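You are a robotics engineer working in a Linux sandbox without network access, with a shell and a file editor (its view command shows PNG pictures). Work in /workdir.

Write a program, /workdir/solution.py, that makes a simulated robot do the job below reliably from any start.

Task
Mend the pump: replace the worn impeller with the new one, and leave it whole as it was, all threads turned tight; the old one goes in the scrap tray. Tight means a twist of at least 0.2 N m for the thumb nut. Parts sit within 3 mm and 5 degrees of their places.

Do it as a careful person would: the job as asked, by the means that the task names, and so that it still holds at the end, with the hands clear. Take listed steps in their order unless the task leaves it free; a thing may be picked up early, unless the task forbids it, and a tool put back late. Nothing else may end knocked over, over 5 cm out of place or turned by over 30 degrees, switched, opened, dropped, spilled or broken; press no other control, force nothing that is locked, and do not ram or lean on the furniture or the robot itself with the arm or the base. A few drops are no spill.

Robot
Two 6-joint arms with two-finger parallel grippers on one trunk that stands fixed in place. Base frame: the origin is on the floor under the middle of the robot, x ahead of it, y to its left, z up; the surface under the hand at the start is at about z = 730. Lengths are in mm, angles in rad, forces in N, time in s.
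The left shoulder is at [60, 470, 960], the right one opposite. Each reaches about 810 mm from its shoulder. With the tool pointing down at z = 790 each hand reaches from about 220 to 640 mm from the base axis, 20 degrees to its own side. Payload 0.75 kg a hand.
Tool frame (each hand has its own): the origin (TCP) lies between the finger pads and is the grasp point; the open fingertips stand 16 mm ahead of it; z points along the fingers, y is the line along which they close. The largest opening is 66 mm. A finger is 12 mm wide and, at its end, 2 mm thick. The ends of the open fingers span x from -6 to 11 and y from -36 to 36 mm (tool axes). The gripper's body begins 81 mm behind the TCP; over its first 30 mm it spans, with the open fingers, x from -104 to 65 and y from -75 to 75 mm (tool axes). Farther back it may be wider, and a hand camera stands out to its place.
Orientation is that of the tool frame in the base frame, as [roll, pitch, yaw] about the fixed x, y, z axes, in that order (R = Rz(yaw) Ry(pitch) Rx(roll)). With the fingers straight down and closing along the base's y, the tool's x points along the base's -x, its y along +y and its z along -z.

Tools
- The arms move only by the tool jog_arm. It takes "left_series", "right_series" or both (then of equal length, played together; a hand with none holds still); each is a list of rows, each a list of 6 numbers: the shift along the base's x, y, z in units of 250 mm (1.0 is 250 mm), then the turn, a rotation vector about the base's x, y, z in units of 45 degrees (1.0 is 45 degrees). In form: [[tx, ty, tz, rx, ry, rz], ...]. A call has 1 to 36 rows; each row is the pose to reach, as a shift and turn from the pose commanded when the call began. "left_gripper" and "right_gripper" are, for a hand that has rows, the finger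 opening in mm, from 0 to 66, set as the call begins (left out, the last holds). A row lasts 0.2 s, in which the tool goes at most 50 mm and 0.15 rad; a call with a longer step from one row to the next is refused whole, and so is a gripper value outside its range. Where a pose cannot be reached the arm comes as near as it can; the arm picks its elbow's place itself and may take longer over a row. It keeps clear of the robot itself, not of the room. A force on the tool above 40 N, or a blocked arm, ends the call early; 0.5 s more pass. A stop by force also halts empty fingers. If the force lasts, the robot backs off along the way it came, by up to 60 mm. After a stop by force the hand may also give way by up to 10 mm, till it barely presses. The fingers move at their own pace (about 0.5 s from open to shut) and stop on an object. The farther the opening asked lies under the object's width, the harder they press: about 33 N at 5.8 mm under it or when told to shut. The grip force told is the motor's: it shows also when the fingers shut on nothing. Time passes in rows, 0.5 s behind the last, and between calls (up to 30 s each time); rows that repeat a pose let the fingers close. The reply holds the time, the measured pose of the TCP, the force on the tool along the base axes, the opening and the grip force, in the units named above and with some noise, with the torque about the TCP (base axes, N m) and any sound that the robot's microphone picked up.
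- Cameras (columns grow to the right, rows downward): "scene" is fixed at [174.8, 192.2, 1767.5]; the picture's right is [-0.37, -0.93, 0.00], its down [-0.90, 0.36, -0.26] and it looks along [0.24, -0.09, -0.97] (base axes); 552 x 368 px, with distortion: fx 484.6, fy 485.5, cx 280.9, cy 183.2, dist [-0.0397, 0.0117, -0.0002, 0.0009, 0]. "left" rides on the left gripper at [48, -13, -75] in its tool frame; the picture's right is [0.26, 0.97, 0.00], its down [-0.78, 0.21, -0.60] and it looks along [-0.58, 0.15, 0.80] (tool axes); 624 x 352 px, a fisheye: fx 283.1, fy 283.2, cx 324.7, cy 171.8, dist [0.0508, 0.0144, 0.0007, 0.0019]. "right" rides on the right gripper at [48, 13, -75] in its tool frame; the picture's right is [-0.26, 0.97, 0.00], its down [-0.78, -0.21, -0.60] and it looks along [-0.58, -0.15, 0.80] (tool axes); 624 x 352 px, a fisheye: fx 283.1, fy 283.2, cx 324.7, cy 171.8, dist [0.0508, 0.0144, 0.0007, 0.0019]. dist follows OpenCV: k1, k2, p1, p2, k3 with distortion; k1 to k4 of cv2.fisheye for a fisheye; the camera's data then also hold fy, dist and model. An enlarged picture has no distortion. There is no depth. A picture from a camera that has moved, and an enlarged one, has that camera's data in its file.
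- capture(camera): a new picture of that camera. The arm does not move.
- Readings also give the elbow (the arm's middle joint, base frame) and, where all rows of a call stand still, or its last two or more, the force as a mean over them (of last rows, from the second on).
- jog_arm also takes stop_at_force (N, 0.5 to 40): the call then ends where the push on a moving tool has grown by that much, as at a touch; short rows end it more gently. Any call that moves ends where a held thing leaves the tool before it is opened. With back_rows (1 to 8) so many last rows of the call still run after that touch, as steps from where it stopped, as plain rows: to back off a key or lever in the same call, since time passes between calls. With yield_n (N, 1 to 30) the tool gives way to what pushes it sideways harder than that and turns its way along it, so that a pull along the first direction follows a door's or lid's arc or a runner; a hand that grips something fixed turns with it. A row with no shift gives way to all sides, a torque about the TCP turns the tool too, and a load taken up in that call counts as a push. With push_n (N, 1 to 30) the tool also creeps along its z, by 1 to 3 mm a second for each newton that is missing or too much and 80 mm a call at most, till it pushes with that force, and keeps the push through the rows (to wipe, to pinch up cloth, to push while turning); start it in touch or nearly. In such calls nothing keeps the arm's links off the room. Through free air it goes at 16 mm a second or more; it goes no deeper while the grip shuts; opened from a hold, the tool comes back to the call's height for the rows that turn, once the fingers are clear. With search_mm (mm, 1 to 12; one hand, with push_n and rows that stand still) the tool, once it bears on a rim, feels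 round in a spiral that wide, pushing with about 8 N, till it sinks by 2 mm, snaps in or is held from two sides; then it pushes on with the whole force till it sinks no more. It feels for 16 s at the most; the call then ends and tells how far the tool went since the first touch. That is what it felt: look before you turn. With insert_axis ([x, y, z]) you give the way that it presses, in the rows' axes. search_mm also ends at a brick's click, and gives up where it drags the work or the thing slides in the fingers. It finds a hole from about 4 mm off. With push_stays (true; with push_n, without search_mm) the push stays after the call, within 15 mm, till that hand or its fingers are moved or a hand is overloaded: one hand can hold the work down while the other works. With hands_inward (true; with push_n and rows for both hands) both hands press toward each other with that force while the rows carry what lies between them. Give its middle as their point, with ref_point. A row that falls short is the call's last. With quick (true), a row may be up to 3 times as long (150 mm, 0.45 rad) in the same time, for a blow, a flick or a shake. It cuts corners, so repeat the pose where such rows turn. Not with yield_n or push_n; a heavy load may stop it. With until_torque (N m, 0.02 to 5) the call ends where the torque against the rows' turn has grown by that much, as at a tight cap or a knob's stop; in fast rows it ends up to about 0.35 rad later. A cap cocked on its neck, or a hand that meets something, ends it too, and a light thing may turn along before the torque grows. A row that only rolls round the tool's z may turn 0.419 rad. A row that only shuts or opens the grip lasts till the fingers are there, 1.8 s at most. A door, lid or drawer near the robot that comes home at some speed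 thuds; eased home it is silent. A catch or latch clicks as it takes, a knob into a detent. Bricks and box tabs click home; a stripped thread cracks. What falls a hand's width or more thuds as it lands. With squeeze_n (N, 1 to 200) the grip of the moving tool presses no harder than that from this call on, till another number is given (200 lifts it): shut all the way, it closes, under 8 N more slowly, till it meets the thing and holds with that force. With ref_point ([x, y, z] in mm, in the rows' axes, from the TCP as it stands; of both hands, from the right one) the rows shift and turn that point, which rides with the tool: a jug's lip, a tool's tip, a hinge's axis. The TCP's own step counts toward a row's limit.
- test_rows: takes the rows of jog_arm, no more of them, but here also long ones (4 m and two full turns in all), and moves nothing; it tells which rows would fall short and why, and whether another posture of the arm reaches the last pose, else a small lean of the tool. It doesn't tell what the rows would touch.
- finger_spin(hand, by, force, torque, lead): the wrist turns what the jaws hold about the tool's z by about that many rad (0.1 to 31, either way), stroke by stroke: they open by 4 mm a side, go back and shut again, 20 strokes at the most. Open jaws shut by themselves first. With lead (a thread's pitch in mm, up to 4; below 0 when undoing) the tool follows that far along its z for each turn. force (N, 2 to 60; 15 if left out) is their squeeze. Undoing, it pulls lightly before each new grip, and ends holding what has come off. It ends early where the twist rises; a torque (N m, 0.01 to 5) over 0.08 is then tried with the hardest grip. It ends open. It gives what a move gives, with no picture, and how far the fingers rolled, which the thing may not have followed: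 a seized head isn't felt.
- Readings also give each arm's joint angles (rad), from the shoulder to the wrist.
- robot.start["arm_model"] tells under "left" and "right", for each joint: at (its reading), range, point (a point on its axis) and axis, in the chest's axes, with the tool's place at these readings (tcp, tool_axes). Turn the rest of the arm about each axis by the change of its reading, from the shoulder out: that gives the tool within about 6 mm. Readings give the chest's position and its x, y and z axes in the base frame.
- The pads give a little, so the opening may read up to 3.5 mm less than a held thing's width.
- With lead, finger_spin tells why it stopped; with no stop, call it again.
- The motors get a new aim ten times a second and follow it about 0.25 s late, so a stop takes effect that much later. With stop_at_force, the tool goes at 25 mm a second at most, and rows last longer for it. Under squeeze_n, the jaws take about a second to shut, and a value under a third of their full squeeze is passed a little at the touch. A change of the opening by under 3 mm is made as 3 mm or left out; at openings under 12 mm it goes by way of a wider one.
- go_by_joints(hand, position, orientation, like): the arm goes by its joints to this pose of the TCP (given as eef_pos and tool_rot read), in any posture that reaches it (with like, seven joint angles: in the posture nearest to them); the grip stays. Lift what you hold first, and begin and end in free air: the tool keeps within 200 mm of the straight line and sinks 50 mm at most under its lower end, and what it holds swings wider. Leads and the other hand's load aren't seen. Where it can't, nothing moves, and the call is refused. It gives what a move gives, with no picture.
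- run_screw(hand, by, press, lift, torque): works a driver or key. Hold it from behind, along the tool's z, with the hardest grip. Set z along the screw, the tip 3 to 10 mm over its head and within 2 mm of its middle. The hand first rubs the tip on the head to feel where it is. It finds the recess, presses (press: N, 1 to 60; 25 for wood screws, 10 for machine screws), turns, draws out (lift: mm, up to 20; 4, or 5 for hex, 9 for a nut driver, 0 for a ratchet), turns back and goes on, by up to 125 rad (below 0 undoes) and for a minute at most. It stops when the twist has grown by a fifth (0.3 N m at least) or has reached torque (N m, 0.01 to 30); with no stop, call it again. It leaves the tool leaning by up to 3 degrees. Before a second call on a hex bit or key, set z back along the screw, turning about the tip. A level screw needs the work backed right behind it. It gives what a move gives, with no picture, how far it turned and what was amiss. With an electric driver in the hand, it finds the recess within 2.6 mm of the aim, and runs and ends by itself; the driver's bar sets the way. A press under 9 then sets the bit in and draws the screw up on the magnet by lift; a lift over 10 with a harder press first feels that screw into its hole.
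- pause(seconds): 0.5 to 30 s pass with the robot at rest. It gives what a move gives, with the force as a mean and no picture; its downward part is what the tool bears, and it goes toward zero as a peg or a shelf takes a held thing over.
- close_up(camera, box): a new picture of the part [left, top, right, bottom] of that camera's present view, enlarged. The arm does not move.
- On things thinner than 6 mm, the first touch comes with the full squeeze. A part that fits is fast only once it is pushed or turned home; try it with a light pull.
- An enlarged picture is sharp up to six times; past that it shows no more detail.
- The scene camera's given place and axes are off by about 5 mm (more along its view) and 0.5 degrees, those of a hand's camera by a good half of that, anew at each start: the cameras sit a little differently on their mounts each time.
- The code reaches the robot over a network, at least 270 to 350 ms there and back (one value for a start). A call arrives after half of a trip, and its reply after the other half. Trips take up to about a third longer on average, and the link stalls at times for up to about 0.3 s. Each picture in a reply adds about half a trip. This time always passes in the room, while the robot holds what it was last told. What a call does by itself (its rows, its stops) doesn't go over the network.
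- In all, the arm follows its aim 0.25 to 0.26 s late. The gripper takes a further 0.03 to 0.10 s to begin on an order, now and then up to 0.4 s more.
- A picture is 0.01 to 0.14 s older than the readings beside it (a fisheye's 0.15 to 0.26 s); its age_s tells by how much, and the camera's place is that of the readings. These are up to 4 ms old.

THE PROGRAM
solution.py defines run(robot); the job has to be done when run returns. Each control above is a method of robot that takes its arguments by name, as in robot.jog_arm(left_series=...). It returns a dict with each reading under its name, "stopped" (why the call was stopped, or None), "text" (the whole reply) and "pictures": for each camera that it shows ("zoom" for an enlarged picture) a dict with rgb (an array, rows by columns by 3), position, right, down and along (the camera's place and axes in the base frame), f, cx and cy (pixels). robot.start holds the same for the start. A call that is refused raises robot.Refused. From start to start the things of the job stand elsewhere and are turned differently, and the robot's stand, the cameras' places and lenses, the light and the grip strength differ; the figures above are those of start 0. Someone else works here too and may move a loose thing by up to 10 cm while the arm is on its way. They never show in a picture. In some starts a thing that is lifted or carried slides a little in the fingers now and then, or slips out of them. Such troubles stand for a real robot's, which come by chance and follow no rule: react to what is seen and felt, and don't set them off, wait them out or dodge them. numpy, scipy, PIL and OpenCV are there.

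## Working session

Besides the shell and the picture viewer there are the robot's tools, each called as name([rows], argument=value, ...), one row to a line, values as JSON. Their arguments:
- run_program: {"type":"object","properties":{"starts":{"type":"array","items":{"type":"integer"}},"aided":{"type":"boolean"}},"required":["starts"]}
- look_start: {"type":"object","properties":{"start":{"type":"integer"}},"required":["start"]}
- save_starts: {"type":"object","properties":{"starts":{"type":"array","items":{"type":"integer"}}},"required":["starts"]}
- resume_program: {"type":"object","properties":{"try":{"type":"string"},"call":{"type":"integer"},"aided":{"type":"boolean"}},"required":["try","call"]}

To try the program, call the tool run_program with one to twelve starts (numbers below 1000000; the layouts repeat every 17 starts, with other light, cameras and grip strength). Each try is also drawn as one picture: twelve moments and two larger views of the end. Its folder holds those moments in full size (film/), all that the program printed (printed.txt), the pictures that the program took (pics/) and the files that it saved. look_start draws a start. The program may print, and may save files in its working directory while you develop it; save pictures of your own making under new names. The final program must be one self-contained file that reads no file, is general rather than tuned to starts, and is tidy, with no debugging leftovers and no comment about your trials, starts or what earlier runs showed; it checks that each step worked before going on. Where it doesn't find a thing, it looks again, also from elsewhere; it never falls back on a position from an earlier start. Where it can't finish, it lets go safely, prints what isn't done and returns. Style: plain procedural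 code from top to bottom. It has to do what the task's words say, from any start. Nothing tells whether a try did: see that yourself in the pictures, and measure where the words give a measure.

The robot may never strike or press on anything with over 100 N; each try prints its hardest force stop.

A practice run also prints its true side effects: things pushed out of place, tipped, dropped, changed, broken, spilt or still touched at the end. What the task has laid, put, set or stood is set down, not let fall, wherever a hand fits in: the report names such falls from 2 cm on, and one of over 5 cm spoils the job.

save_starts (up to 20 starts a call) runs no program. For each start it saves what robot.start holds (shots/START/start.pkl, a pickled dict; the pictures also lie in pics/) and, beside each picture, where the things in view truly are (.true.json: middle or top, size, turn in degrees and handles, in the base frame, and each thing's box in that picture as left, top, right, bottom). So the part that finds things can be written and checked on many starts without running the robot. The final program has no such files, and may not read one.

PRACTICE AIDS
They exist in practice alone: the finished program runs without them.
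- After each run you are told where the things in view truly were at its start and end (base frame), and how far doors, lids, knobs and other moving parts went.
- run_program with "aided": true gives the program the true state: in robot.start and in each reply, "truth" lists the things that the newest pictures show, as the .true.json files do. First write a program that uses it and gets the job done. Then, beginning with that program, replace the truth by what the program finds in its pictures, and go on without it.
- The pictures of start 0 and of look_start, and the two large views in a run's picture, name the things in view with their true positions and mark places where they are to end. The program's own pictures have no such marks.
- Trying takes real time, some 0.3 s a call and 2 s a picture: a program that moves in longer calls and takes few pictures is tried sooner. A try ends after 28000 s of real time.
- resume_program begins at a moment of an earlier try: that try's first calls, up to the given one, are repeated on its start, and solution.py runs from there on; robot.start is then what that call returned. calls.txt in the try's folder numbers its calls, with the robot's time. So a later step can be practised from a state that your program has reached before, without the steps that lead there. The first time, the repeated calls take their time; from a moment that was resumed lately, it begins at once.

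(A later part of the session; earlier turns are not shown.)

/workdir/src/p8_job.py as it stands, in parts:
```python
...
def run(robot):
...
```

View /workdir/runs/067_start3013/film.png

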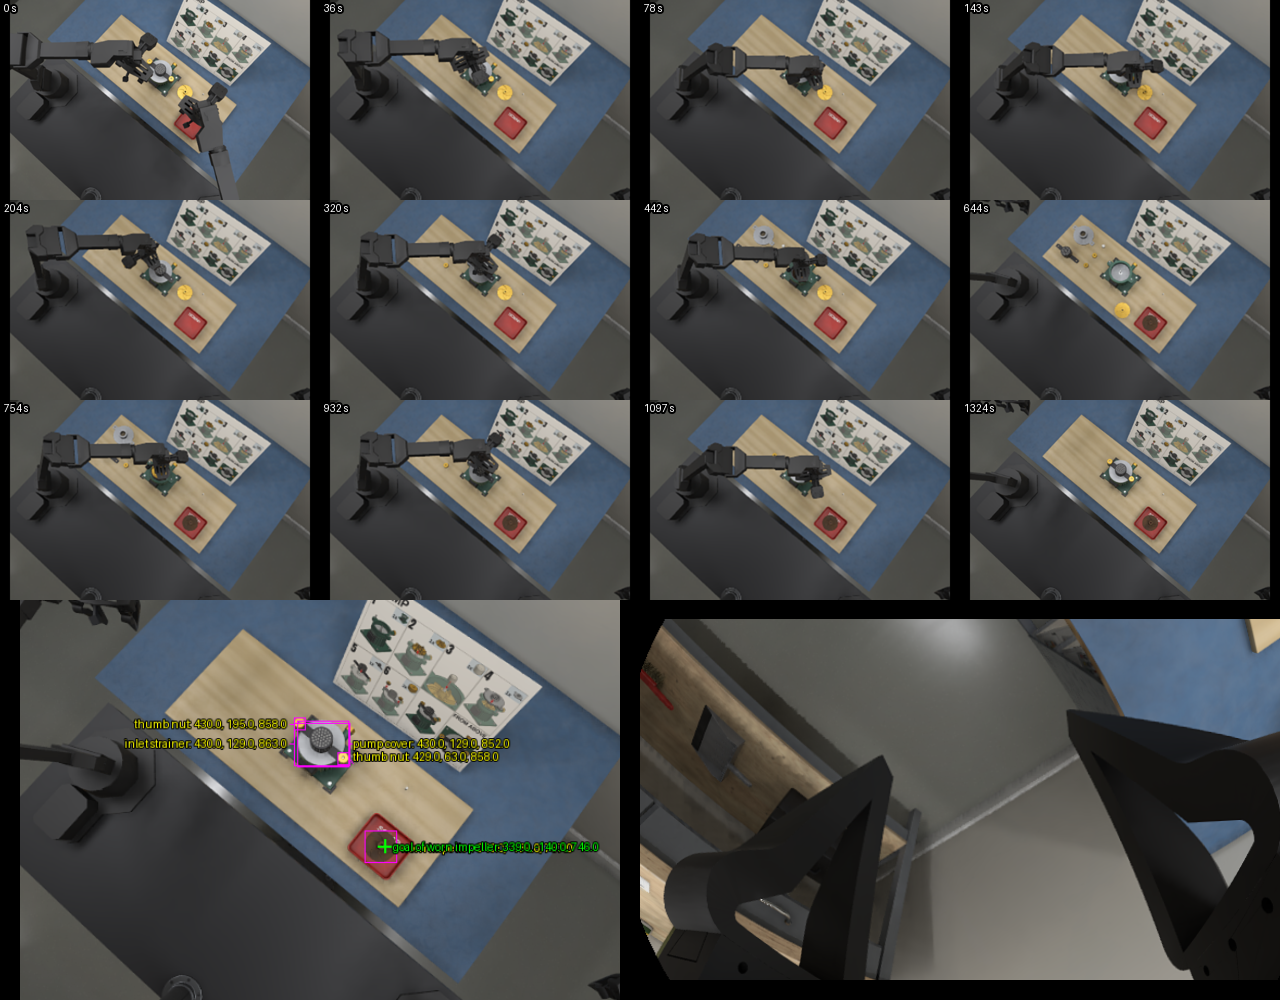

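```bash
cd /workdir; python3 - <<'E'
import cv2,numpy as np,glob
ims=[]
for s in range(3013,3025):
    f=sorted(glob.glob('runs/067_start%d/film/*.png'%s))[-1]
    im=cv2.imread(f); h,w=im.shape[:2]
    im=im[int(.05*h):int(.95*h),int(.2*w):int(.85*w)]; im=cv2.resize(im,(400,370)); cv2.putText(im,str(s),(5,20),0,.7,(0,255,255),2); ims.append(im)
cv2.imwrite('v.png',np.vstack([np.hstack(ims[i:i+4]) for i in (0,4,8)]))
E
for s in 3013 3015; do awk '{print $1,$2,$4}' runs/067_start$s/calls.txt | awk '$3!="jog_arm"' | tr '\n' ';' | cut -c1-3500; echo; done
```

```text
1 0.9 go_by_joints;3 7.2 go_by_joints;5 12.6 capture;6 14.2 close_up;7 14.9 capture;8 16.5 close_up;9 17.1 capture;10 19.0 close_up;12 23.6 capture;14 28.9 capture;17 37.7 capture;19 43.0 capture;22 50.5 capture;26 57.2 go_by_joints;53 143.1 capture;63 164.3 go_by_joints;68 173.5 capture;69 174.0 close_up;70 175.9 close_up;73 181.6 capture;80 192.3 go_by_joints;107 277.0 capture;115 292.4 go_by_joints;120 301.5 capture;121 301.9 close_up;122 303.7 close_up;125 309.7 capture;134 327.9 capture;142 342.7 capture;146 352.5 capture;157 373.8 capture;165 388.4 capture;169 397.9 capture;179 416.8 close_up;187 430.3 close_up;191 438.0 capture;203 460.4 capture;212 475.0 capture;216 488.3 capture;218 491.7 capture;220 496.2 capture;222 500.4 capture;225 507.3 capture;229 515.8 capture;238 531.9 go_by_joints;243 540.5 capture;246 546.9 capture;250 555.3 capture;260 574.6 capture;262 576.7 capture;270 590.5 capture;272 593.0 capture;276 602.8 capture;284 622.6 capture;292 636.0 capture;297 650.9 capture;301 658.2 capture;309 674.0 capture;310 674.5 capture;325 706.0 capture;334 720.5 capture;338 728.2 capture;341 734.1 capture;350 750.9 capture;351 751.5 capture;362 773.8 capture;363 774.4 capture;367 782.5 close_up;376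 800.4 capture;377 801.0 close_up;387 818.3 capture;388 819.0 close_up;391 824.8 capture;394 831.8 capture;403 850.9 capture;404 851.5 capture;417 877.7 capture;418 878.4 capture;420 881.0 capture;423 888.0 capture;435 911.8 capture;436 912.4 capture;447 932.7 capture;448 933.4 capture;451 939.7 close_up;459 956.6 capture;460 957.3 close_up;471 976.4 capture;472 977.1 close_up;474 979.2 capture;480 989.8 go_by_joints;491 1020.3 go_by_joints;509 1098.2 go_by_joints;512 1103.5 go_by_joints;530 1125.8 capture;531 1126.5 close_up;535 1135.0 close_up;546 1154.4 capture;547 1155.1 close_up;561 1185.1 capture;562 1185.8 close_up;564 1187.7 capture;567 1193.3 go_by_joints;594 1297.2 go_by_joints;610 1317.8 capture;611 1318.5 close_up;

1 0.9 go_by_joints;3 7.8 go_by_joints;5 13.4 capture;6 15.0 close_up;7 15.9 capture;8 17.6 close_up;9 18.3 capture;10 20.5 close_up;12 25.6 capture;14 30.8 capture;16 38.8 capture;18 44.0 capture;21 51.7 capture;24 58.0 go_by_joints;51 145.8 capture;60 166.7 close_up;68 181.0 close_up;72 189.0 capture;76 196.1 go_by_joints;103 284.5 capture;108 294.3 go_by_joints;112 301.1 capture;113 301.7 close_up;114 302.3 capture;117 307.6 capture;123 317.8 go_by_joints;144 365.4 capture;154 385.0 go_by_joints;159 394.6 capture;160 395.1 close_up;161 397.1 close_up;164 403.4 capture;174 423.7 capture;183 442.0 capture;187 452.2 capture;196 471.2 capture;205 487.8 capture;209 497.5 capture;218 515.4 close_up;226 529.2 close_up;230 537.1 capture;238 554.6 capture;246 568.6 capture;250 582.2 capture;252 585.8 capture;254 590.5 capture;256 594.9 capture;259 601.7 capture;263 610.3 capture;268 620.9 capture;273 639.6 capture;283 665.0 capture;291 681.1 capture;296 697.4 capture;300 706.2 capture;311 728.3 capture;313 730.5 capture;321 744.5 capture;323 747.3 capture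;326 753.4 capture;335 772.6 capture;343 786.6 capture;348 802.4 capture;352 810.1 capture;364 832.4 capture;365 833.1 capture;380 868.4 capture;388 882.6 capture;392 891.3 capture;395 898.0 capture;403 914.5 capture;404 915.3 capture;417 939.5 capture;418 940.2 capture;422 948.5 close_up;430 965.2 capture;431 965.9 close_up;443 987.7 capture;444 988.4 close_up;447 994.5 capture;450 1001.6 capture;461 1024.9 capture;462 1025.6 capture;474 1050.4 capture;475 1051.2 capture;477 1054.0 capture;480 1061.3 capture;489 1081.0 capture;490 1081.8 capture;501 1103.2 capture;502 1104.0 capture;505 1110.6 close_up;515 1131.1 capture;516 1131.9 close_up;527 1152.3 capture;528 1153.1 close_up;530 1155.6 capture;534 1162.7 go_by_joints;561 1270.0 go_by_joints;575 1289.6 capture;576 1290.5 close_up;580 1299.5 close_up;589 1316.7 capture;590 1317.6 close_up;602 1341.1 capture;603 1342.0 close_up;605 1344.1 capture;612 1355.7 go_by_joints;640 1458.4 go_by_joints;643 1468.6 go_by_joints;658 1489.0 capture;659 1489.8 close_up;
```

View /workdir/v.png

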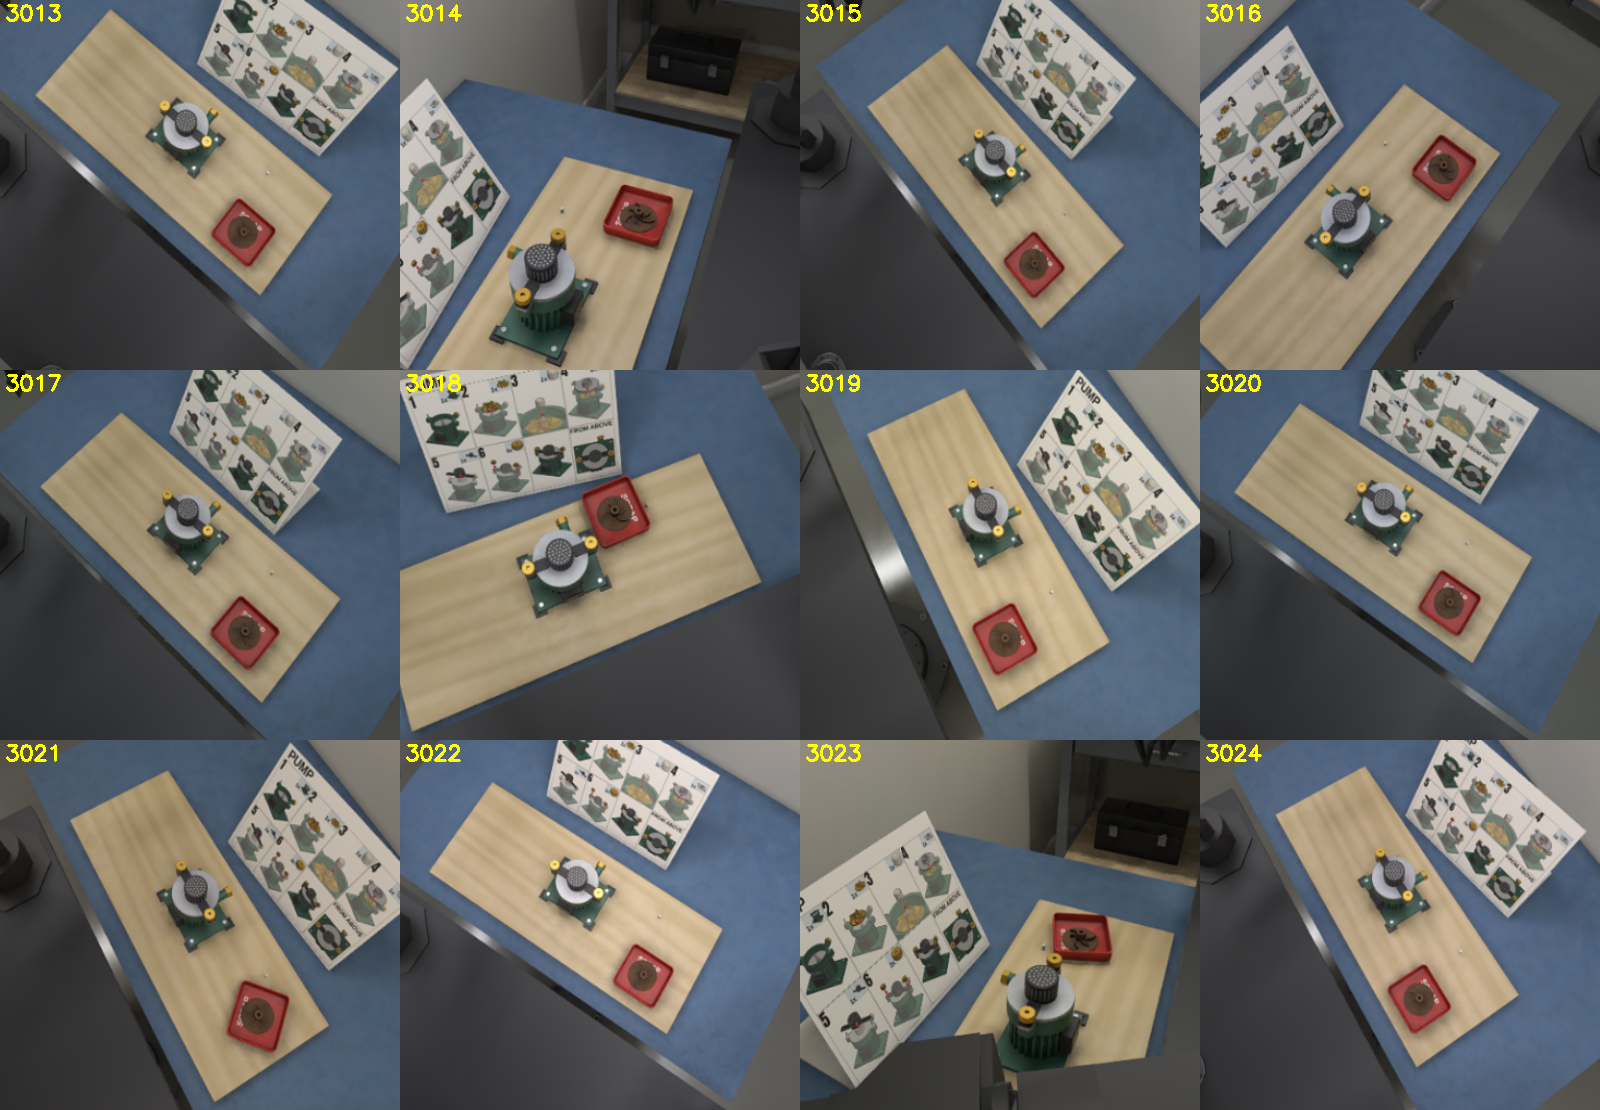

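```bash
cd /workdir; cat dev2/pic.py; ls runs/067_start3013/pics | head -8; python3 - <<'E'
import cv2,numpy as np,glob,os
def pics(run,calls):
    L=[l.split() for l in open(run+'/calls.txt')]; L=[int(l[0]) for l in L if l[-1] in('capture','close_up')]
    F=sorted([f for f in glob.glob(run+'/pics/*.png') if not os.path.basename(f).startswith('000')],key=lambda f:int(os.path.basename(f).split('_')[0]))
    print(len(L),len(F)); d=dict(zip(L,F)); out=[]
    for c in calls:
        im=cv2.resize(cv2.imread(d[c]),(520,293)); cv2.putText(im,'%s %d'%(run[-4:],c),(5,20),0,.7,(0,255,255),2); out.append(im)
    return out
ims=pics('runs/067_start3013',[301,309,310,325,334,351])+pics('runs/067_start3015',[352,364,365,380,388,404])
cv2.imwrite('v.png',np.vstack([np.hstack(ims[i:i+3]) for i in (0,3,6,9)]))
E
sed -n 308,326p runs/067_start3013/calls.txt | tr '\n' ';'
```

```text
exec(open('/workdir/dev2/off.py').read())
# pic.py run:n,n ... -> raw pictures by call number
ims=[]
for a in sys.argv[1:]:
    run,ks=a.split(':'); run='runs/'+run; records(run); P=_runs[run][0]
    for k in ks.split(','):
        p=P[int(k)]; im=cv2.imread(p['file']); s=min(624/im.shape[1],368/im.shape[0]); im=cv2.resize(im,None,fx=s,fy=s,interpolation=cv2.INTER_AREA)
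        cv2.putText(im,'%s %s'%(run[5:],k),(3,14),cv2.FONT_HERSHEY_SIMPLEX,.45,(0,255,255),1); ims.append(im)
grid(ims,2 if len(ims)<5 else 3)
000_left.json
000_left.png
000_right.json
000_right.png
000_scene.json
000_scene.png
007_scene.json
007_scene.png
93 93
100 100
308 673.7 s jog_arm;309 674.0 s capture;310 674.5 s capture;311 677.2 s jog_arm;312 678.6 s jog_arm;313 680.1 s jog_arm;314 681.5 s jog_arm;315 683.0 s jog_arm;316 685.2 s jog_arm;317 687.4 s jog_arm;318 689.6 s jog_arm;319 691.7 s jog_arm;320 695.7 s jog_arm;321 698.0 s jog_arm;322 700.2 s jog_arm;323 703.2 s jog_arm;324 705.7 s jog_arm;325 706.0 s capture;326 707.8 s jog_arm;
```

View /workdir/v.png

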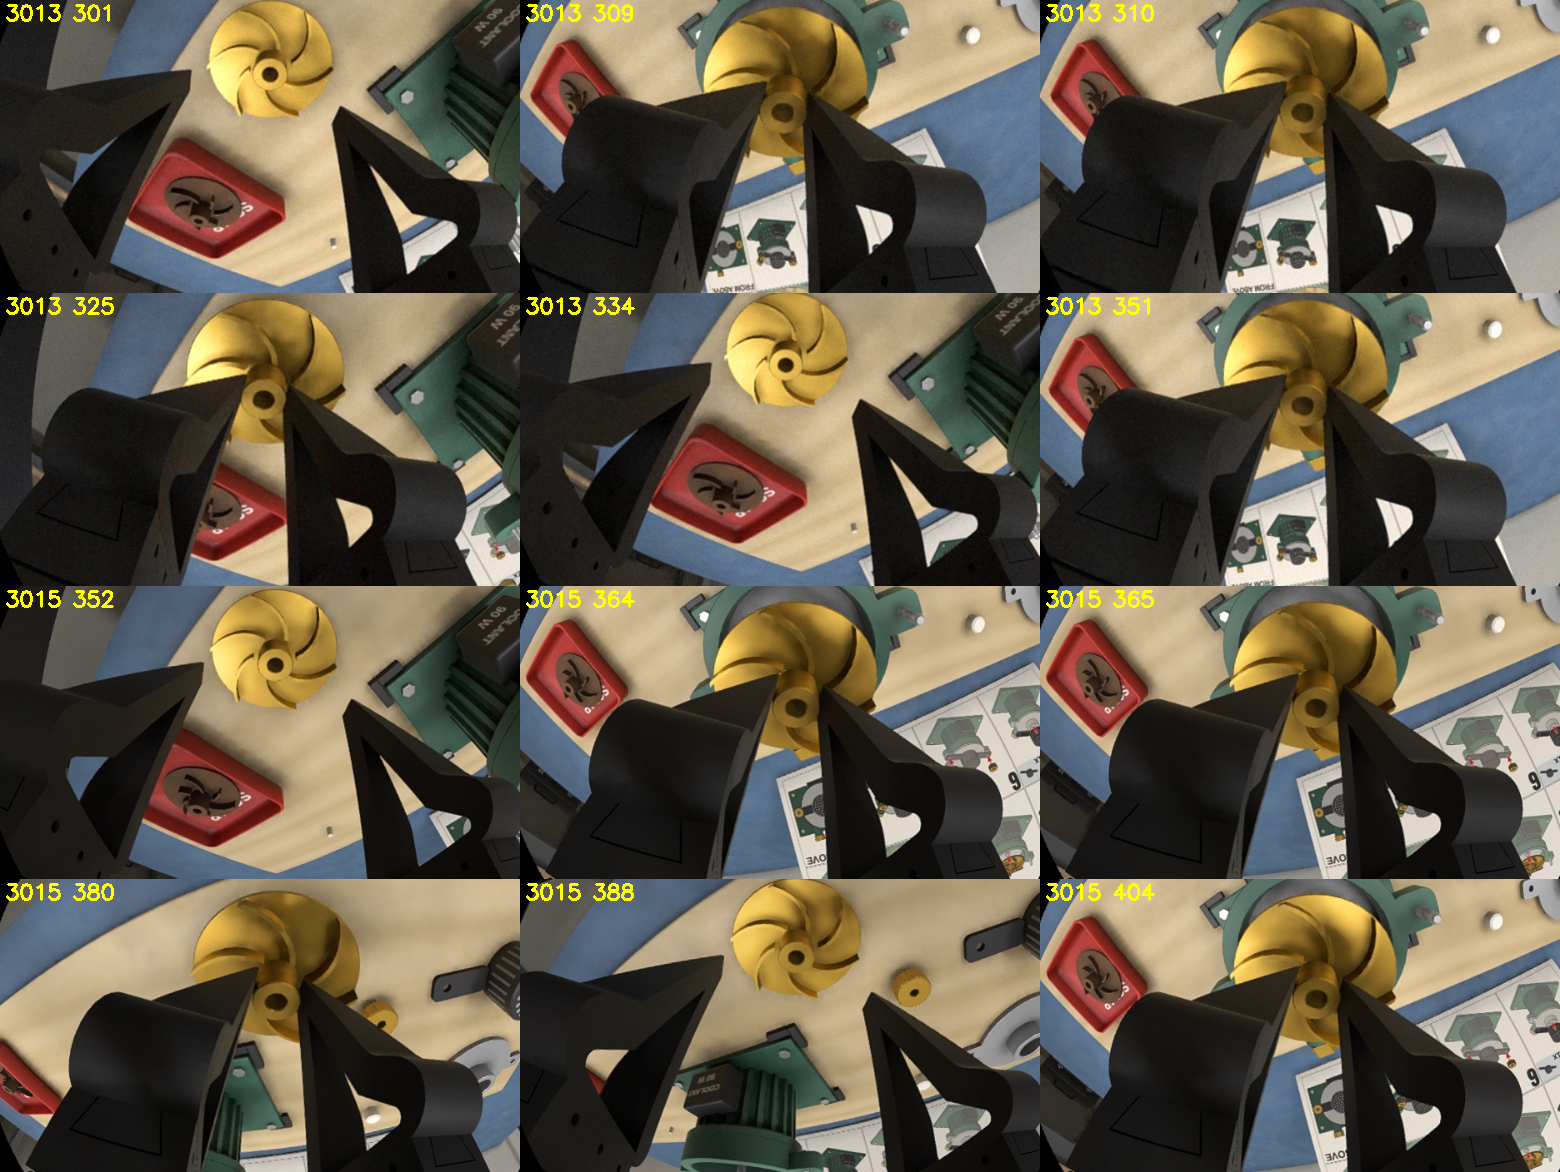

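```bash
cd /workdir; grep -c "" /dev/null; for r in $(ls runs | cut -d_ -f1 | sort -u | awk '$1>=40'); do n=$(ls -d runs/${r}_* | wc -l); c=$(cat runs/${r}_*/printed.txt | grep -c "did not go on"); [ $n -ge 4 ] && echo $r tries $n did-not-go-on $c $(cat runs/${r}_*/printed.txt | grep "did not go on" | sort | uniq -c | tr '\n' ' '); done; diff src_old12/p7_handling.py src/p7_handling.py | head -150
```

```text
0
041 tries 12 did-not-go-on 0
042 tries 12 did-not-go-on 1 1 Trouble: the cover did not go on.
047 tries 12 did-not-go-on 1 1 Trouble: the new impeller did not go on.
048 tries 12 did-not-go-on 0
049 tries 12 did-not-go-on 1 1 Trouble: the cover did not go on.
050 tries 12 did-not-go-on 0
059 tries 12 did-not-go-on 0
062 tries 12 did-not-go-on 0
065 tries 8 did-not-go-on 0
067 tries 12 did-not-go-on 2 2 Trouble: the new impeller did not go on.
14c14
<     return hand_pose(point, heading, lean) @ make_pose(-PINCH_AHEAD * UP)
---
>     return backed(hand_pose(point, heading, lean), PINCH_AHEAD)
30c30
<     return np.vstack([carried(bench.pump.pose, LEAFLET), stand, *map(top_points, others(bench, part))])
---
>     return np.vstack([carried(bench.pump.pose, LEAFLET), stand, *map(wall_points, others(bench, part))])
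41c41
<     """Room for the hand counts only up to enough and a lack of it tenfold. A pose that proved out of reach is bad."""
---
>     """Room for the hand counts only up to enough and a lack of it tenfold. A pose that has failed is bad."""
46a47,52
> def awkwardness(arm, pose, in_plane):
>     """By how much the pose is hard for the arm. Its wrist has to be well bent, unless it leans in the arm's plane."""
>     bend, roll = joints_for(arm, pose)[4:]
>     return max(0, needed_lean(arm, pose, EASY_REACH), abs(roll) - 2.5, bend - 1.8, 0 if in_plane else 0.4 - bend)
> 
> 
85,86c91,92
<     def merit(choice):
<         grip = pinch_pose(point, bearing(arm, point) + choice[0], choice[1])
---
>     def merit(turn, lean):
>         grip = pinch_pose(point, bearing(arm, point) + turn, lean)
88,89c94,96
<         return (worth_of_room(arm, grip, part, points, 10) - 200 * needed_lean(arm, grip, EASY_REACH)
<                 - 100 * max(abs(axis[1]), 0.1) - 6 * max(np.arccos(-axis[2]), MOST_LEAN) - abs(choice[0] - np.pi / 2))
---
>         effort = 6 + 200 * awkwardness(arm, grip, not turn) if lean and turn < 1.05 else 0
>         return (worth_of_room(arm, grip, part, points, 10) - 200 * needed_lean(arm, grip, EASY_REACH) - effort
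>                 - 100 * max(abs(axis[1]), 0.1) - 6 * max(np.arccos(-axis[2]), MOST_LEAN) - abs(turn - np.pi / 2))
91,92c98,99
<     turn, lean = max(((turn, lean) for turn in np.arange(-1.5, 2.11, 0.1) for lean in (0, MOST_LEAN, -MOST_LEAN)
<                       if turn > 1 or not lean), key=merit)
---
>     choices = product(0.1 * np.arange(-15, 22), MOST_LEAN * np.array([0, 1, -1, 0.5, -0.5]))
>     turn, lean = max(choices, key=lambda choice: merit(*choice))
118a126
>         thing.missed_at.append(middle_of(thing))
122,123c130,136
< def approach(arm, bench, thing, goal_of, height):
<     """Brings the hand to height over a goal that goes with the thing, and gives that goal as seen from there."""
---
> def way_out(pose, thing, distance):
>     """The hand drawn up from a thing; from a small part, which may lie under something, it goes along the fingers."""
>     return backed(pose, distance) if is_small(thing) and not is_on_pump(thing) else raised(pose, distance)
> 
> 
> def approach(arm, bench, thing, goal_of, distance):
>     """Brings the hand to a distance from a goal that goes with the thing, and gives that goal as seen from there."""
126c139
<         travel(arm, bench, raised(goal, height), None if arm.held else 66)
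---
>         travel(arm, bench, way_out(goal, thing, distance), None if arm.held else 66)
152,153c165,166
< def release(arm, opening):
<     """Opens the fingers and draws them up clear of the part."""
---
> def release(arm, part, opening):
>     """Opens the fingers and draws them clear of the part."""
157,158c170,187
<     move(arm, raised(here, 12), 6, free=False)
<     move(arm, raised(here, HOVER), 20, 66)
---
>     move(arm, way_out(here, part, 12), 6, free=False)
>     move(arm, way_out(here, part, HOVER), 20, 66)
> 
> 
> def close_in(arm, part, goal, opening, cramped):
>     """Puts the fingers round the part and shuts them. In a cramped place the hand feels its way in short steps."""
>     first, *distances = (35, 28, 21, 14, 7, 0) if cramped else (16, 0)
>     move(arm, way_out(goal, part, first), 20, opening)
>     for distance in distances:
>         move(arm, way_out(goal, part, distance), 6)
>         if tool_pose(arm)[2, 3] > way_out(goal, part, distance)[2, 3] + 7:
>             release(arm, part, opening)
>             raise RuntimeError("something is in the way of the hand")
>     settle(arm, goal)
>     set_fingers(arm, 0)
>     if not holds(arm, part):
>         release(arm, part, opening)
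>         raise RuntimeError("the fingers missed the %s" % part.name)
179,189c208,214
<     move(arm, raised(goal, 16), 20, opening)
<     move(arm, goal, 6)
<     if tool_pose(arm)[2, 3] > goal[2, 3] + 7:
<         raise RuntimeError("something is in the way of the hand")
<     settle(arm, goal)
<     set_fingers(arm, 0)
<     if not holds(arm, part):
<         release(arm, opening)
<         raise RuntimeError("the fingers missed the %s" % part.name)
<     here, on_seat, on_pump = tool_pose(arm), is_near_seat(bench, part), part.pose[2, 3] > BOARD_TOP + 50
<     rise = 15 + on_pump * max(BOARD_TOP + part.entry - part.pose[2, 3], 0)
---
>     cramped = not part.seated and clearance(goal, part, obstacles(bench, part)) < ENOUGH_ROOM
>     arm.barred.append(goal)
>     close_in(arm, part, goal, opening, cramped)
>     arm.barred.pop()
>     part.missed_at.clear()
>     here, on_seat, on_pump = tool_pose(arm), is_near_seat(bench, part), is_on_pump(part)
>     rise = 15 + (max(BOARD_TOP + part.entry - part.pose[2, 3], 0) if on_pump else 30 * cramped)
192c217
<     move(arm, raised(here, rise), 5, free=False)
---
>     move(arm, way_out(here, part, rise), 5, free=False)
196c221
<         release(arm, opening)
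---
>         release(arm, part, opening)
216c241
<     release(arm, min(part.width + 13, 66))
---
>     release(arm, part, min(part.width + 13, 66))
247c272
<     foot = top_points(altered(part, pose=upright([0, 0, 0], heading_of(bench.pump.pose))))
---
>     foot = wall_points(altered(part, pose=upright([0, 0, 0], heading_of(bench.pump.pose))))
263c288
<     sides says which finger may be on top. The wrist is either well bent, or straightens in the plane of the arm.
---
>     sides says which finger may be on top.
271,273c296
<         bend, roll = joints_for(arm, pose)[4:]
<         faults = [needed_lean(arm, pose, EASY_REACH), abs(way @ ears) - 0.8, abs(roll) - 2.5, bend - 1.8,
<                   0.4 - bend if turn else 0]
---
>         fault = max(awkwardness(arm, pose, not turn), abs(way @ ears) - 0.8)
275c298
<         choices.append(Record(pose=pose, merit=room + 6 * min(bend, 0.6) - 400 * max(0, *faults)))
---
>         choices.append(Record(pose=pose, merit=room + 6 * min(joints_for(arm, pose)[4], 0.6) - 400 * fault))
297c320
<     move(arm, grip @ make_pose(-26 * UP), 20, 32)
---
>     move(arm, backed(grip, 26), 20, 32)
305c328
<     move(arm, goal @ make_pose(-40 * UP), 6, free=False)
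---
>     move(arm, backed(goal, 40), 6, free=False)
```

```bash
cd /workdir; f=$(grep -l "did not go on" runs/047_*/printed.txt); d=$(dirname $f); echo $d; cat $f; n=$(grep -n "did not go on" $d/dev.txt | head -1 | cut -d: -f1); sed -n $((n-45)),$((n+2))p $d/dev.txt | awk '!/ fit / || ($0 ~ /share (0\.[6-9]|1\.)/)' | cut -c1-210; echo; for r in 048 049 059; do for d in runs/${r}_*; do awk -v d=$d '/INSERT/{name=""} /INSTALL/{nm=$4" "$5} /FEEL/{c[nm]++} END{printf "%s ",d; for(k in c) printf "%s:%d ",k,c[k]; print ""}' $d/dev.txt; done; done
```

```text
runs/047_start146
Trouble: the right thumb nut slipped out of the fingers.
Trouble: the left thumb nut slipped out of the fingers.
Trouble: the strainer slipped out of the fingers.
Trouble: the cover slipped out of the fingers.
Trouble: the cover slipped out of the fingers.
Trouble: the worn impeller slipped out of the fingers.
Trouble: the new impeller slipped out of the fingers.
Trouble: the new impeller did not go on.
Trouble: the cover slipped out of the fingers.
Trouble: the strainer slipped out of the fingers.
Trouble: the right thumb nut slipped out of the fingers.
Trouble: the left thumb nut slipped out of the fingers.
The pump is mended.
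[434 903s]     fingers 0 F [-2.2 -3.8 -0.4] T [ 0.12 -0.11 -0.01] w 19.4 33
[435 905s]     move right (400.8 -81.7 788.7 | h 107.1 tilt 0.1 -0.3) off [ 0.23 -0.96 -1.59 -0.28 -0.01  0.04] F [ 0.2  0.5 -3.5] T [-0.05  0.02 -0.03] w 19.4 33
[436 908s]     move right (401.1 -82.7 924.0 | h 107.2 tilt 0.1 -0.6) off [-0.65 -0.3  -1.57 -0.26  0.03  0.25] F [-2.1 -3.1 -4.1] T [ 0.13 -0.04  0.01] w 19.4 33
[437 910s]     move right (344.7 -21.5 924.0 | h 104.5 tilt 0.0 -0.3) off [-0.43 -0.48  0.73 -0.25 -0.01 -0.09] F [ 0.8  0.3 -2.4] T [-0.03  0.09  0.  ] w 19.4 33
[438 913s]     move right (344.7 -21.5 800.7 | h 104.5 tilt 0.0 -0.3) off [ 1.38  0.64  2.62  0.09 -0.03  0.1 ] F [-3.6 -5.1 -3.1] T [ 0.19 -0.07  0.  ] w 19.4 33
[438 913s] SET_DOWN right
[438 913s] CHECK_GRASP right
[439 913s]   fit 124 new impeller share 0.74 n 77 (345.7 -19.7 773.5 | h -4.4 tilt 0.1 -0.1) moved [-0.17  0.04 -1.59  0.13  0.05 -0.  ] [(350.0, -18.0, 783.0, 61.0, 0)]
[439 913s]   fit 125 new impeller share 0.82 n 85 (345.8 -19.7 772.7 | h -4.4 tilt -0.1 0.7) moved [-0.13  0.02 -2.33 -0.74 -0.09 -0.  ] [(350.0, -18.0, 783.0, 61.0, 0)]
[440 915s]     move right (344.8 -21.5 799.3 | h 104.5 tilt 0.1 -0.4) off [ 1.44  1.49  2.09  0.15 -0.24  0.09] F [ 0.1  1.  -2.1] T [ 0.05  0.01 -0.03] w 19.4 32
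[441 917s]     move right (344.8 -21.5 788.3 | h 104.5 tilt 0.1 -0.4) off [ 0.12  0.76  0.21  0.19 -0.    0.04] F [-1.4 -2.7 -2.6] T [ 0.11 -0.09 -0.02] w 19.4 33
[442 918s]     move right (344.8 -21.5 779.3 | h 104.5 tilt 0.1 -0.4) off [ 0.66  0.14 -0.   -0.09 -0.09  0.02] F [-1.  -2.6 -2.8] T [0.03 0.07 0.  ] w 19.4 33
[443 920s]     move right (344.8 -21.5 770.3 | h 104.5 tilt 0.1 -0.4) off [ 1.5   1.43  2.86  0.24 -0.24  0.11] F [-1.1 -1.9 -1.3] T [-0.04  0.05 -0.04] w 19.4 32
[444 922s]     fingers 33 F [-1.4 -2.4  1.4] T [-0.1   0.09 -0.03] w 33.5 0
[445 924s]     move right (346.4 -19.9 785.3 | h 104.6 tilt 0.4 -0.2) off [-0.46 -0.37 -1.67 -0.2   0.14  0.04] F [-1.4 -2.8 -0.2] T [ 0.03  0.01 -0.01] w 33.5 0
[446 926s]     move right (346.4 -19.9 815.3 | h 104.6 tilt 0.4 -0.2) off [-1.1  -1.23 -1.06 -0.15  0.06  0.13] F [ 0.  -0.7 -1.2] T [ 0.    0.07 -0.01] w 66.0 0
[447 926s]   fit 126 new impeller share 0.79 n 118 (346.1 -19.0 742.3 | h -4.4 tilt -0.0 0.0) moved [-0.    0.09  0.27 -0.01 -0.    0.  ] [(350.0, -17.0, 753.0, 61.0, 0)]
[448 929s]     move right (345.3 -20.9 924.0 | h 104.7 tilt 0.3 -0.3) off [-0.54  0.52 -1.4  -0.05  0.06  0.  ] F [ 1.9  1.7 -0.2] T [-0.07  0.06  0.  ] w 66.0 0
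[449 934s]     move right (330.2 -600.1 1010.0 | h -25.8 tilt 0.0 0.0) off [-0.43  0.49 -1.01  0.39 -0.03  0.  ] F [ 0.4 -0.6 -1. ] T [ 0.07  0.14 -0.01] w 66.0 0
[450 939s]     move left (474.0 80.9 1009.4 | h -42.9 tilt 4.0 -3.7) off [ 0.3  -0.67  3.13 -2.61 -2.69 -0.08] F [-6.5  6.3 -3.7] T [-0.09 -0.09 -0.01] w 66.0 0
[451 942s]     move left (474.0 80.9 914.7 | h -42.9 tilt 4.0 -3.7) off [ 1.39  0.72  5.91 -0.24 -0.49  0.01] F [-6.8  5.7 -1.8] T [-0.1  -0.14 -0.01] w 66.0 0
[452 942s]   fit 127 pump share 0.76 n 161 (474.6 80.0 742.0 | h 0.5 tilt -0.0 0.0) moved [-0.18 -0.21 -0.27 -0.01 -0.01  0.13] [(486.0, 80.0, 802.0, -90.0, 0)]
[452 942s] PICK left new impeller
[453 946s]     move left (345.6 -18.1 924.0 | h -59.2 tilt 2.8 -4.7) off [-0.17  0.24 -0.66  0.01  0.07  0.  ] F [ 0.4 -1.8 -1. ] T [ 0.   -0.04 -0.02] w 66.0 0
[454 948s]     move left (345.6 -18.1 814.3 | h -59.2 tilt 2.8 -4.7) off [ 1.56 -0.05 -0.57  0.05 -0.09 -0.07] F [-1.9  1.9 -0.7] T [0.05 0.   0.  ] w 66.0 0
[455 948s]   fit 128 new impeller share 0.71 n 82 (346.3 -15.1 742.2 | h -4.3 tilt 0.0 -0.0) moved [ 0.18  3.91 -0.04  0.    0.01  0.09] [(350.0, -17.0, 753.0, 61.0, 0)]
[456 951s]     move left (345.7 -14.2 788.3 | h -59.0 tilt 2.8 -4.7) off [ 1.41  0.86 -0.39  0.1  -0.17  0.09] F [-0.2  2.  -0.4] T [-0.05 -0.04  0.  ] w 33.0 0
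[457 953s]     move left (345.7 -14.2 772.3 | h -59.0 tilt 2.8 -4.7) off [-0.26  1.07 -1.25  0.16  0.15 -0.11] F [-0.8  1.9 -0.8] T [-0.1  -0.09  0.01] w 33.0 0
[460 957s]     settle 3 off [ 0.51 -0.23  0.49  0.01 -0.23 -0.1 ] trim [-0.05  0.27  2.83  0.93 -3.33  0.86]
[461 958s]     fingers 0 F [ 2.6 -4.1  0.2] T [0.15 0.13 0.  ] w 18.8 34
[462 960s]     move left (346.3 -14.7 787.7 | h -59.1 tilt 3.0 -4.8) off [-0.01  0.18 -3.59  0.03  0.15  0.  ] F [ 3.4 -5.2 -2.9] T [0.12 0.06 0.  ] w 18.8 33
[462 960s] INSERT left
[463 964s]     move left (346.3 -14.5 924.0 | h -59.1 tilt 2.8 -4.8) off [ 0.62  0.78  0.56 -0.15 -0.08  0.05] F [-3.4  4.9 -4. ] T [-0.06 -0.05 -0.02] w 18.8 34
[464 966s]     move left (474.3 80.2 924.0 | h -43.0 tilt 4.2 -3.8) off [-0.13  1.67  0.86  0.11  0.06  0.05] F [-4.2  3.9 -2.8] T [-0.05 -0.08 -0.03] w 18.8 33
[465 968s]     move left (474.3 80.2 894.4 | h -43.0 tilt 4.2 -3.8) off [-0.28 -0.03  1.6  -0.15 -0.25 -0.06] F [-2.9  2.  -3.1] T [ 0.   -0.05 -0.01] w 18.8 33
[466 968s]   fit 129 pump share 0.74 n 70 (474.8 80.1 742.1 | h 0.5 tilt -0.0 0.0) moved [ 0.13  0.12  0.13 -0.01 -0.   -0.05] [(486.0, 80.0, 802.0, -90.0, 0)]
[466 968s] CHECK_GRASP left
[467 968s]   fit 130 new impeller share 0.77 n 76 (474.8 79.2 864.3 | h 11.7 tilt -0.3 0.1) moved [ 0.57 -0.34 -1.5   0.07 -0.15  0.  ] [(478.0, 79.0, 875.0, 77.0, 0)]
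[467 968s]   fit 131 new impeller share 0.79 n 78 (475.1 79.2 864.0 | h 11.7 tilt -0.7 -0.3) moved [ 0.87 -0.32 -1.86  0.47 -0.48 -0.  ] [(478.0, 79.0, 875.0, 77.0, 0)]
[468 972s]     move left (474.0 80.7 885.0 | h -42.9 tilt 4.1 -3.9) off [ 0.75  0.62 -1.59  0.12  0.11 -0.16] F [ 4.2 -2.1 -2.2] T [0.11 0.13 0.01] w 18.8 33
[472 977s]     settle 4 off [ 0.33  0.01 -0.37  0.13 -0.05 -0.15] trim [ 1.16  2.76 -3.    1.72  1.24  3.12]
[473 980s]     move left (474.0 80.7 877.0 | h -42.9 tilt 4.1 -3.9) off [ 0.46 -0.54  0.73  0.05 -0.13  0.24] F [ 4.5 -3.8 -0.5] T [ 0.12  0.12 -0.02] w 18.7 33
[474 982s]     move left (474.5 80.1 868.0 | h -42.7 tilt 4.1 -3.8) off [ 1.14 -0.35  1.53 -0.07 -0.18  0.04] F [-3.4  3.1 -2.7] T [-0.09 -0.11 -0.03] w 18.1 33
[475 985s]     move left (474.5 80.1 858.0 | h -42.7 tilt 4.1 -3.8) off [ 1.44 -0.36 11.37 -0.36 -0.54 -0.02] F [-7.2  5.6  3.8] T [-0.06 -0.09 -0.03] w 18.1 33
[476 989s]     FEEL (1.0,) off [ 1.65 -0.45 11.37 -0.58 -0.36  0.24] F [-6.8  6.6  3.3] T [-0.02 -0.07  0.01] w 18.1 33
[476 989s] TROUBLE in insert the new impeller did not go on
[476 989s] RECOVER
[477 992s]     move left (476.1 79.7 889.4 | h -42.4 tilt 4.5 -4.4) off [-0.19 -0.59 -2.89 -0.13  0.11  0.07] F [ 3.7 -3.8 -2.5] T [0.06 0.07 0.03] w 18.1 33

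runs/048_start152 right thumb:2 cover :1 
runs/048_start153 right thumb:1 left thumb:3 strainer :4 
runs/048_start154 right thumb:1 left thumb:1 
runs/048_start155 right thumb:1 
runs/048_start156 new impeller:1 cover :1 
runs/048_start157 right thumb:1 left thumb:1 
runs/048_start158 hub cap:1 new impeller:1 right thumb:1 left thumb:1 strainer :3 
runs/048_start159 hub cap:1 new impeller:1 left thumb:1 cover :4 
runs/048_start160 new impeller:1 right thumb:2 
runs/048_start161 left thumb:1 
runs/048_start162 
runs/048_start163 
runs/049_start164 hub cap:1 
runs/049_start165 hub cap:1 new impeller:2 right thumb:1 left thumb:5 cover :2 strainer :1 
runs/049_start166 right thumb:2 left thumb:1 
runs/049_start167 hub cap:1 right thumb:1 left thumb:1 cover :1 
runs/049_start168 
runs/049_start169 new impeller:2 
runs/049_start170 hub cap:1 right thumb:2 left thumb:1 strainer :5 
runs/049_start171 
runs/049_start172 hub cap:1 
runs/049_start173 
runs/049_start174 cover :2 strainer :4 
runs/049_start175 
runs/059_start176 
runs/059_start177 
runs/059_start178 right thumb:2 
runs/059_start179 new impeller:1 right thumb:1 left thumb:2 
runs/059_start180 right thumb:1 
runs/059_start181 
runs/059_start182 right thumb:1 left thumb:2 strainer :4 
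runs/059_start183 right thumb:1 
runs/059_start184 right thumb:2 left thumb:1 cover :1 strainer :1 
runs/059_start185 right thumb:2 left thumb:1 cover :2 strainer :1 
runs/059_start186 right thumb:6 left thumb:1 
runs/059_start187 
```

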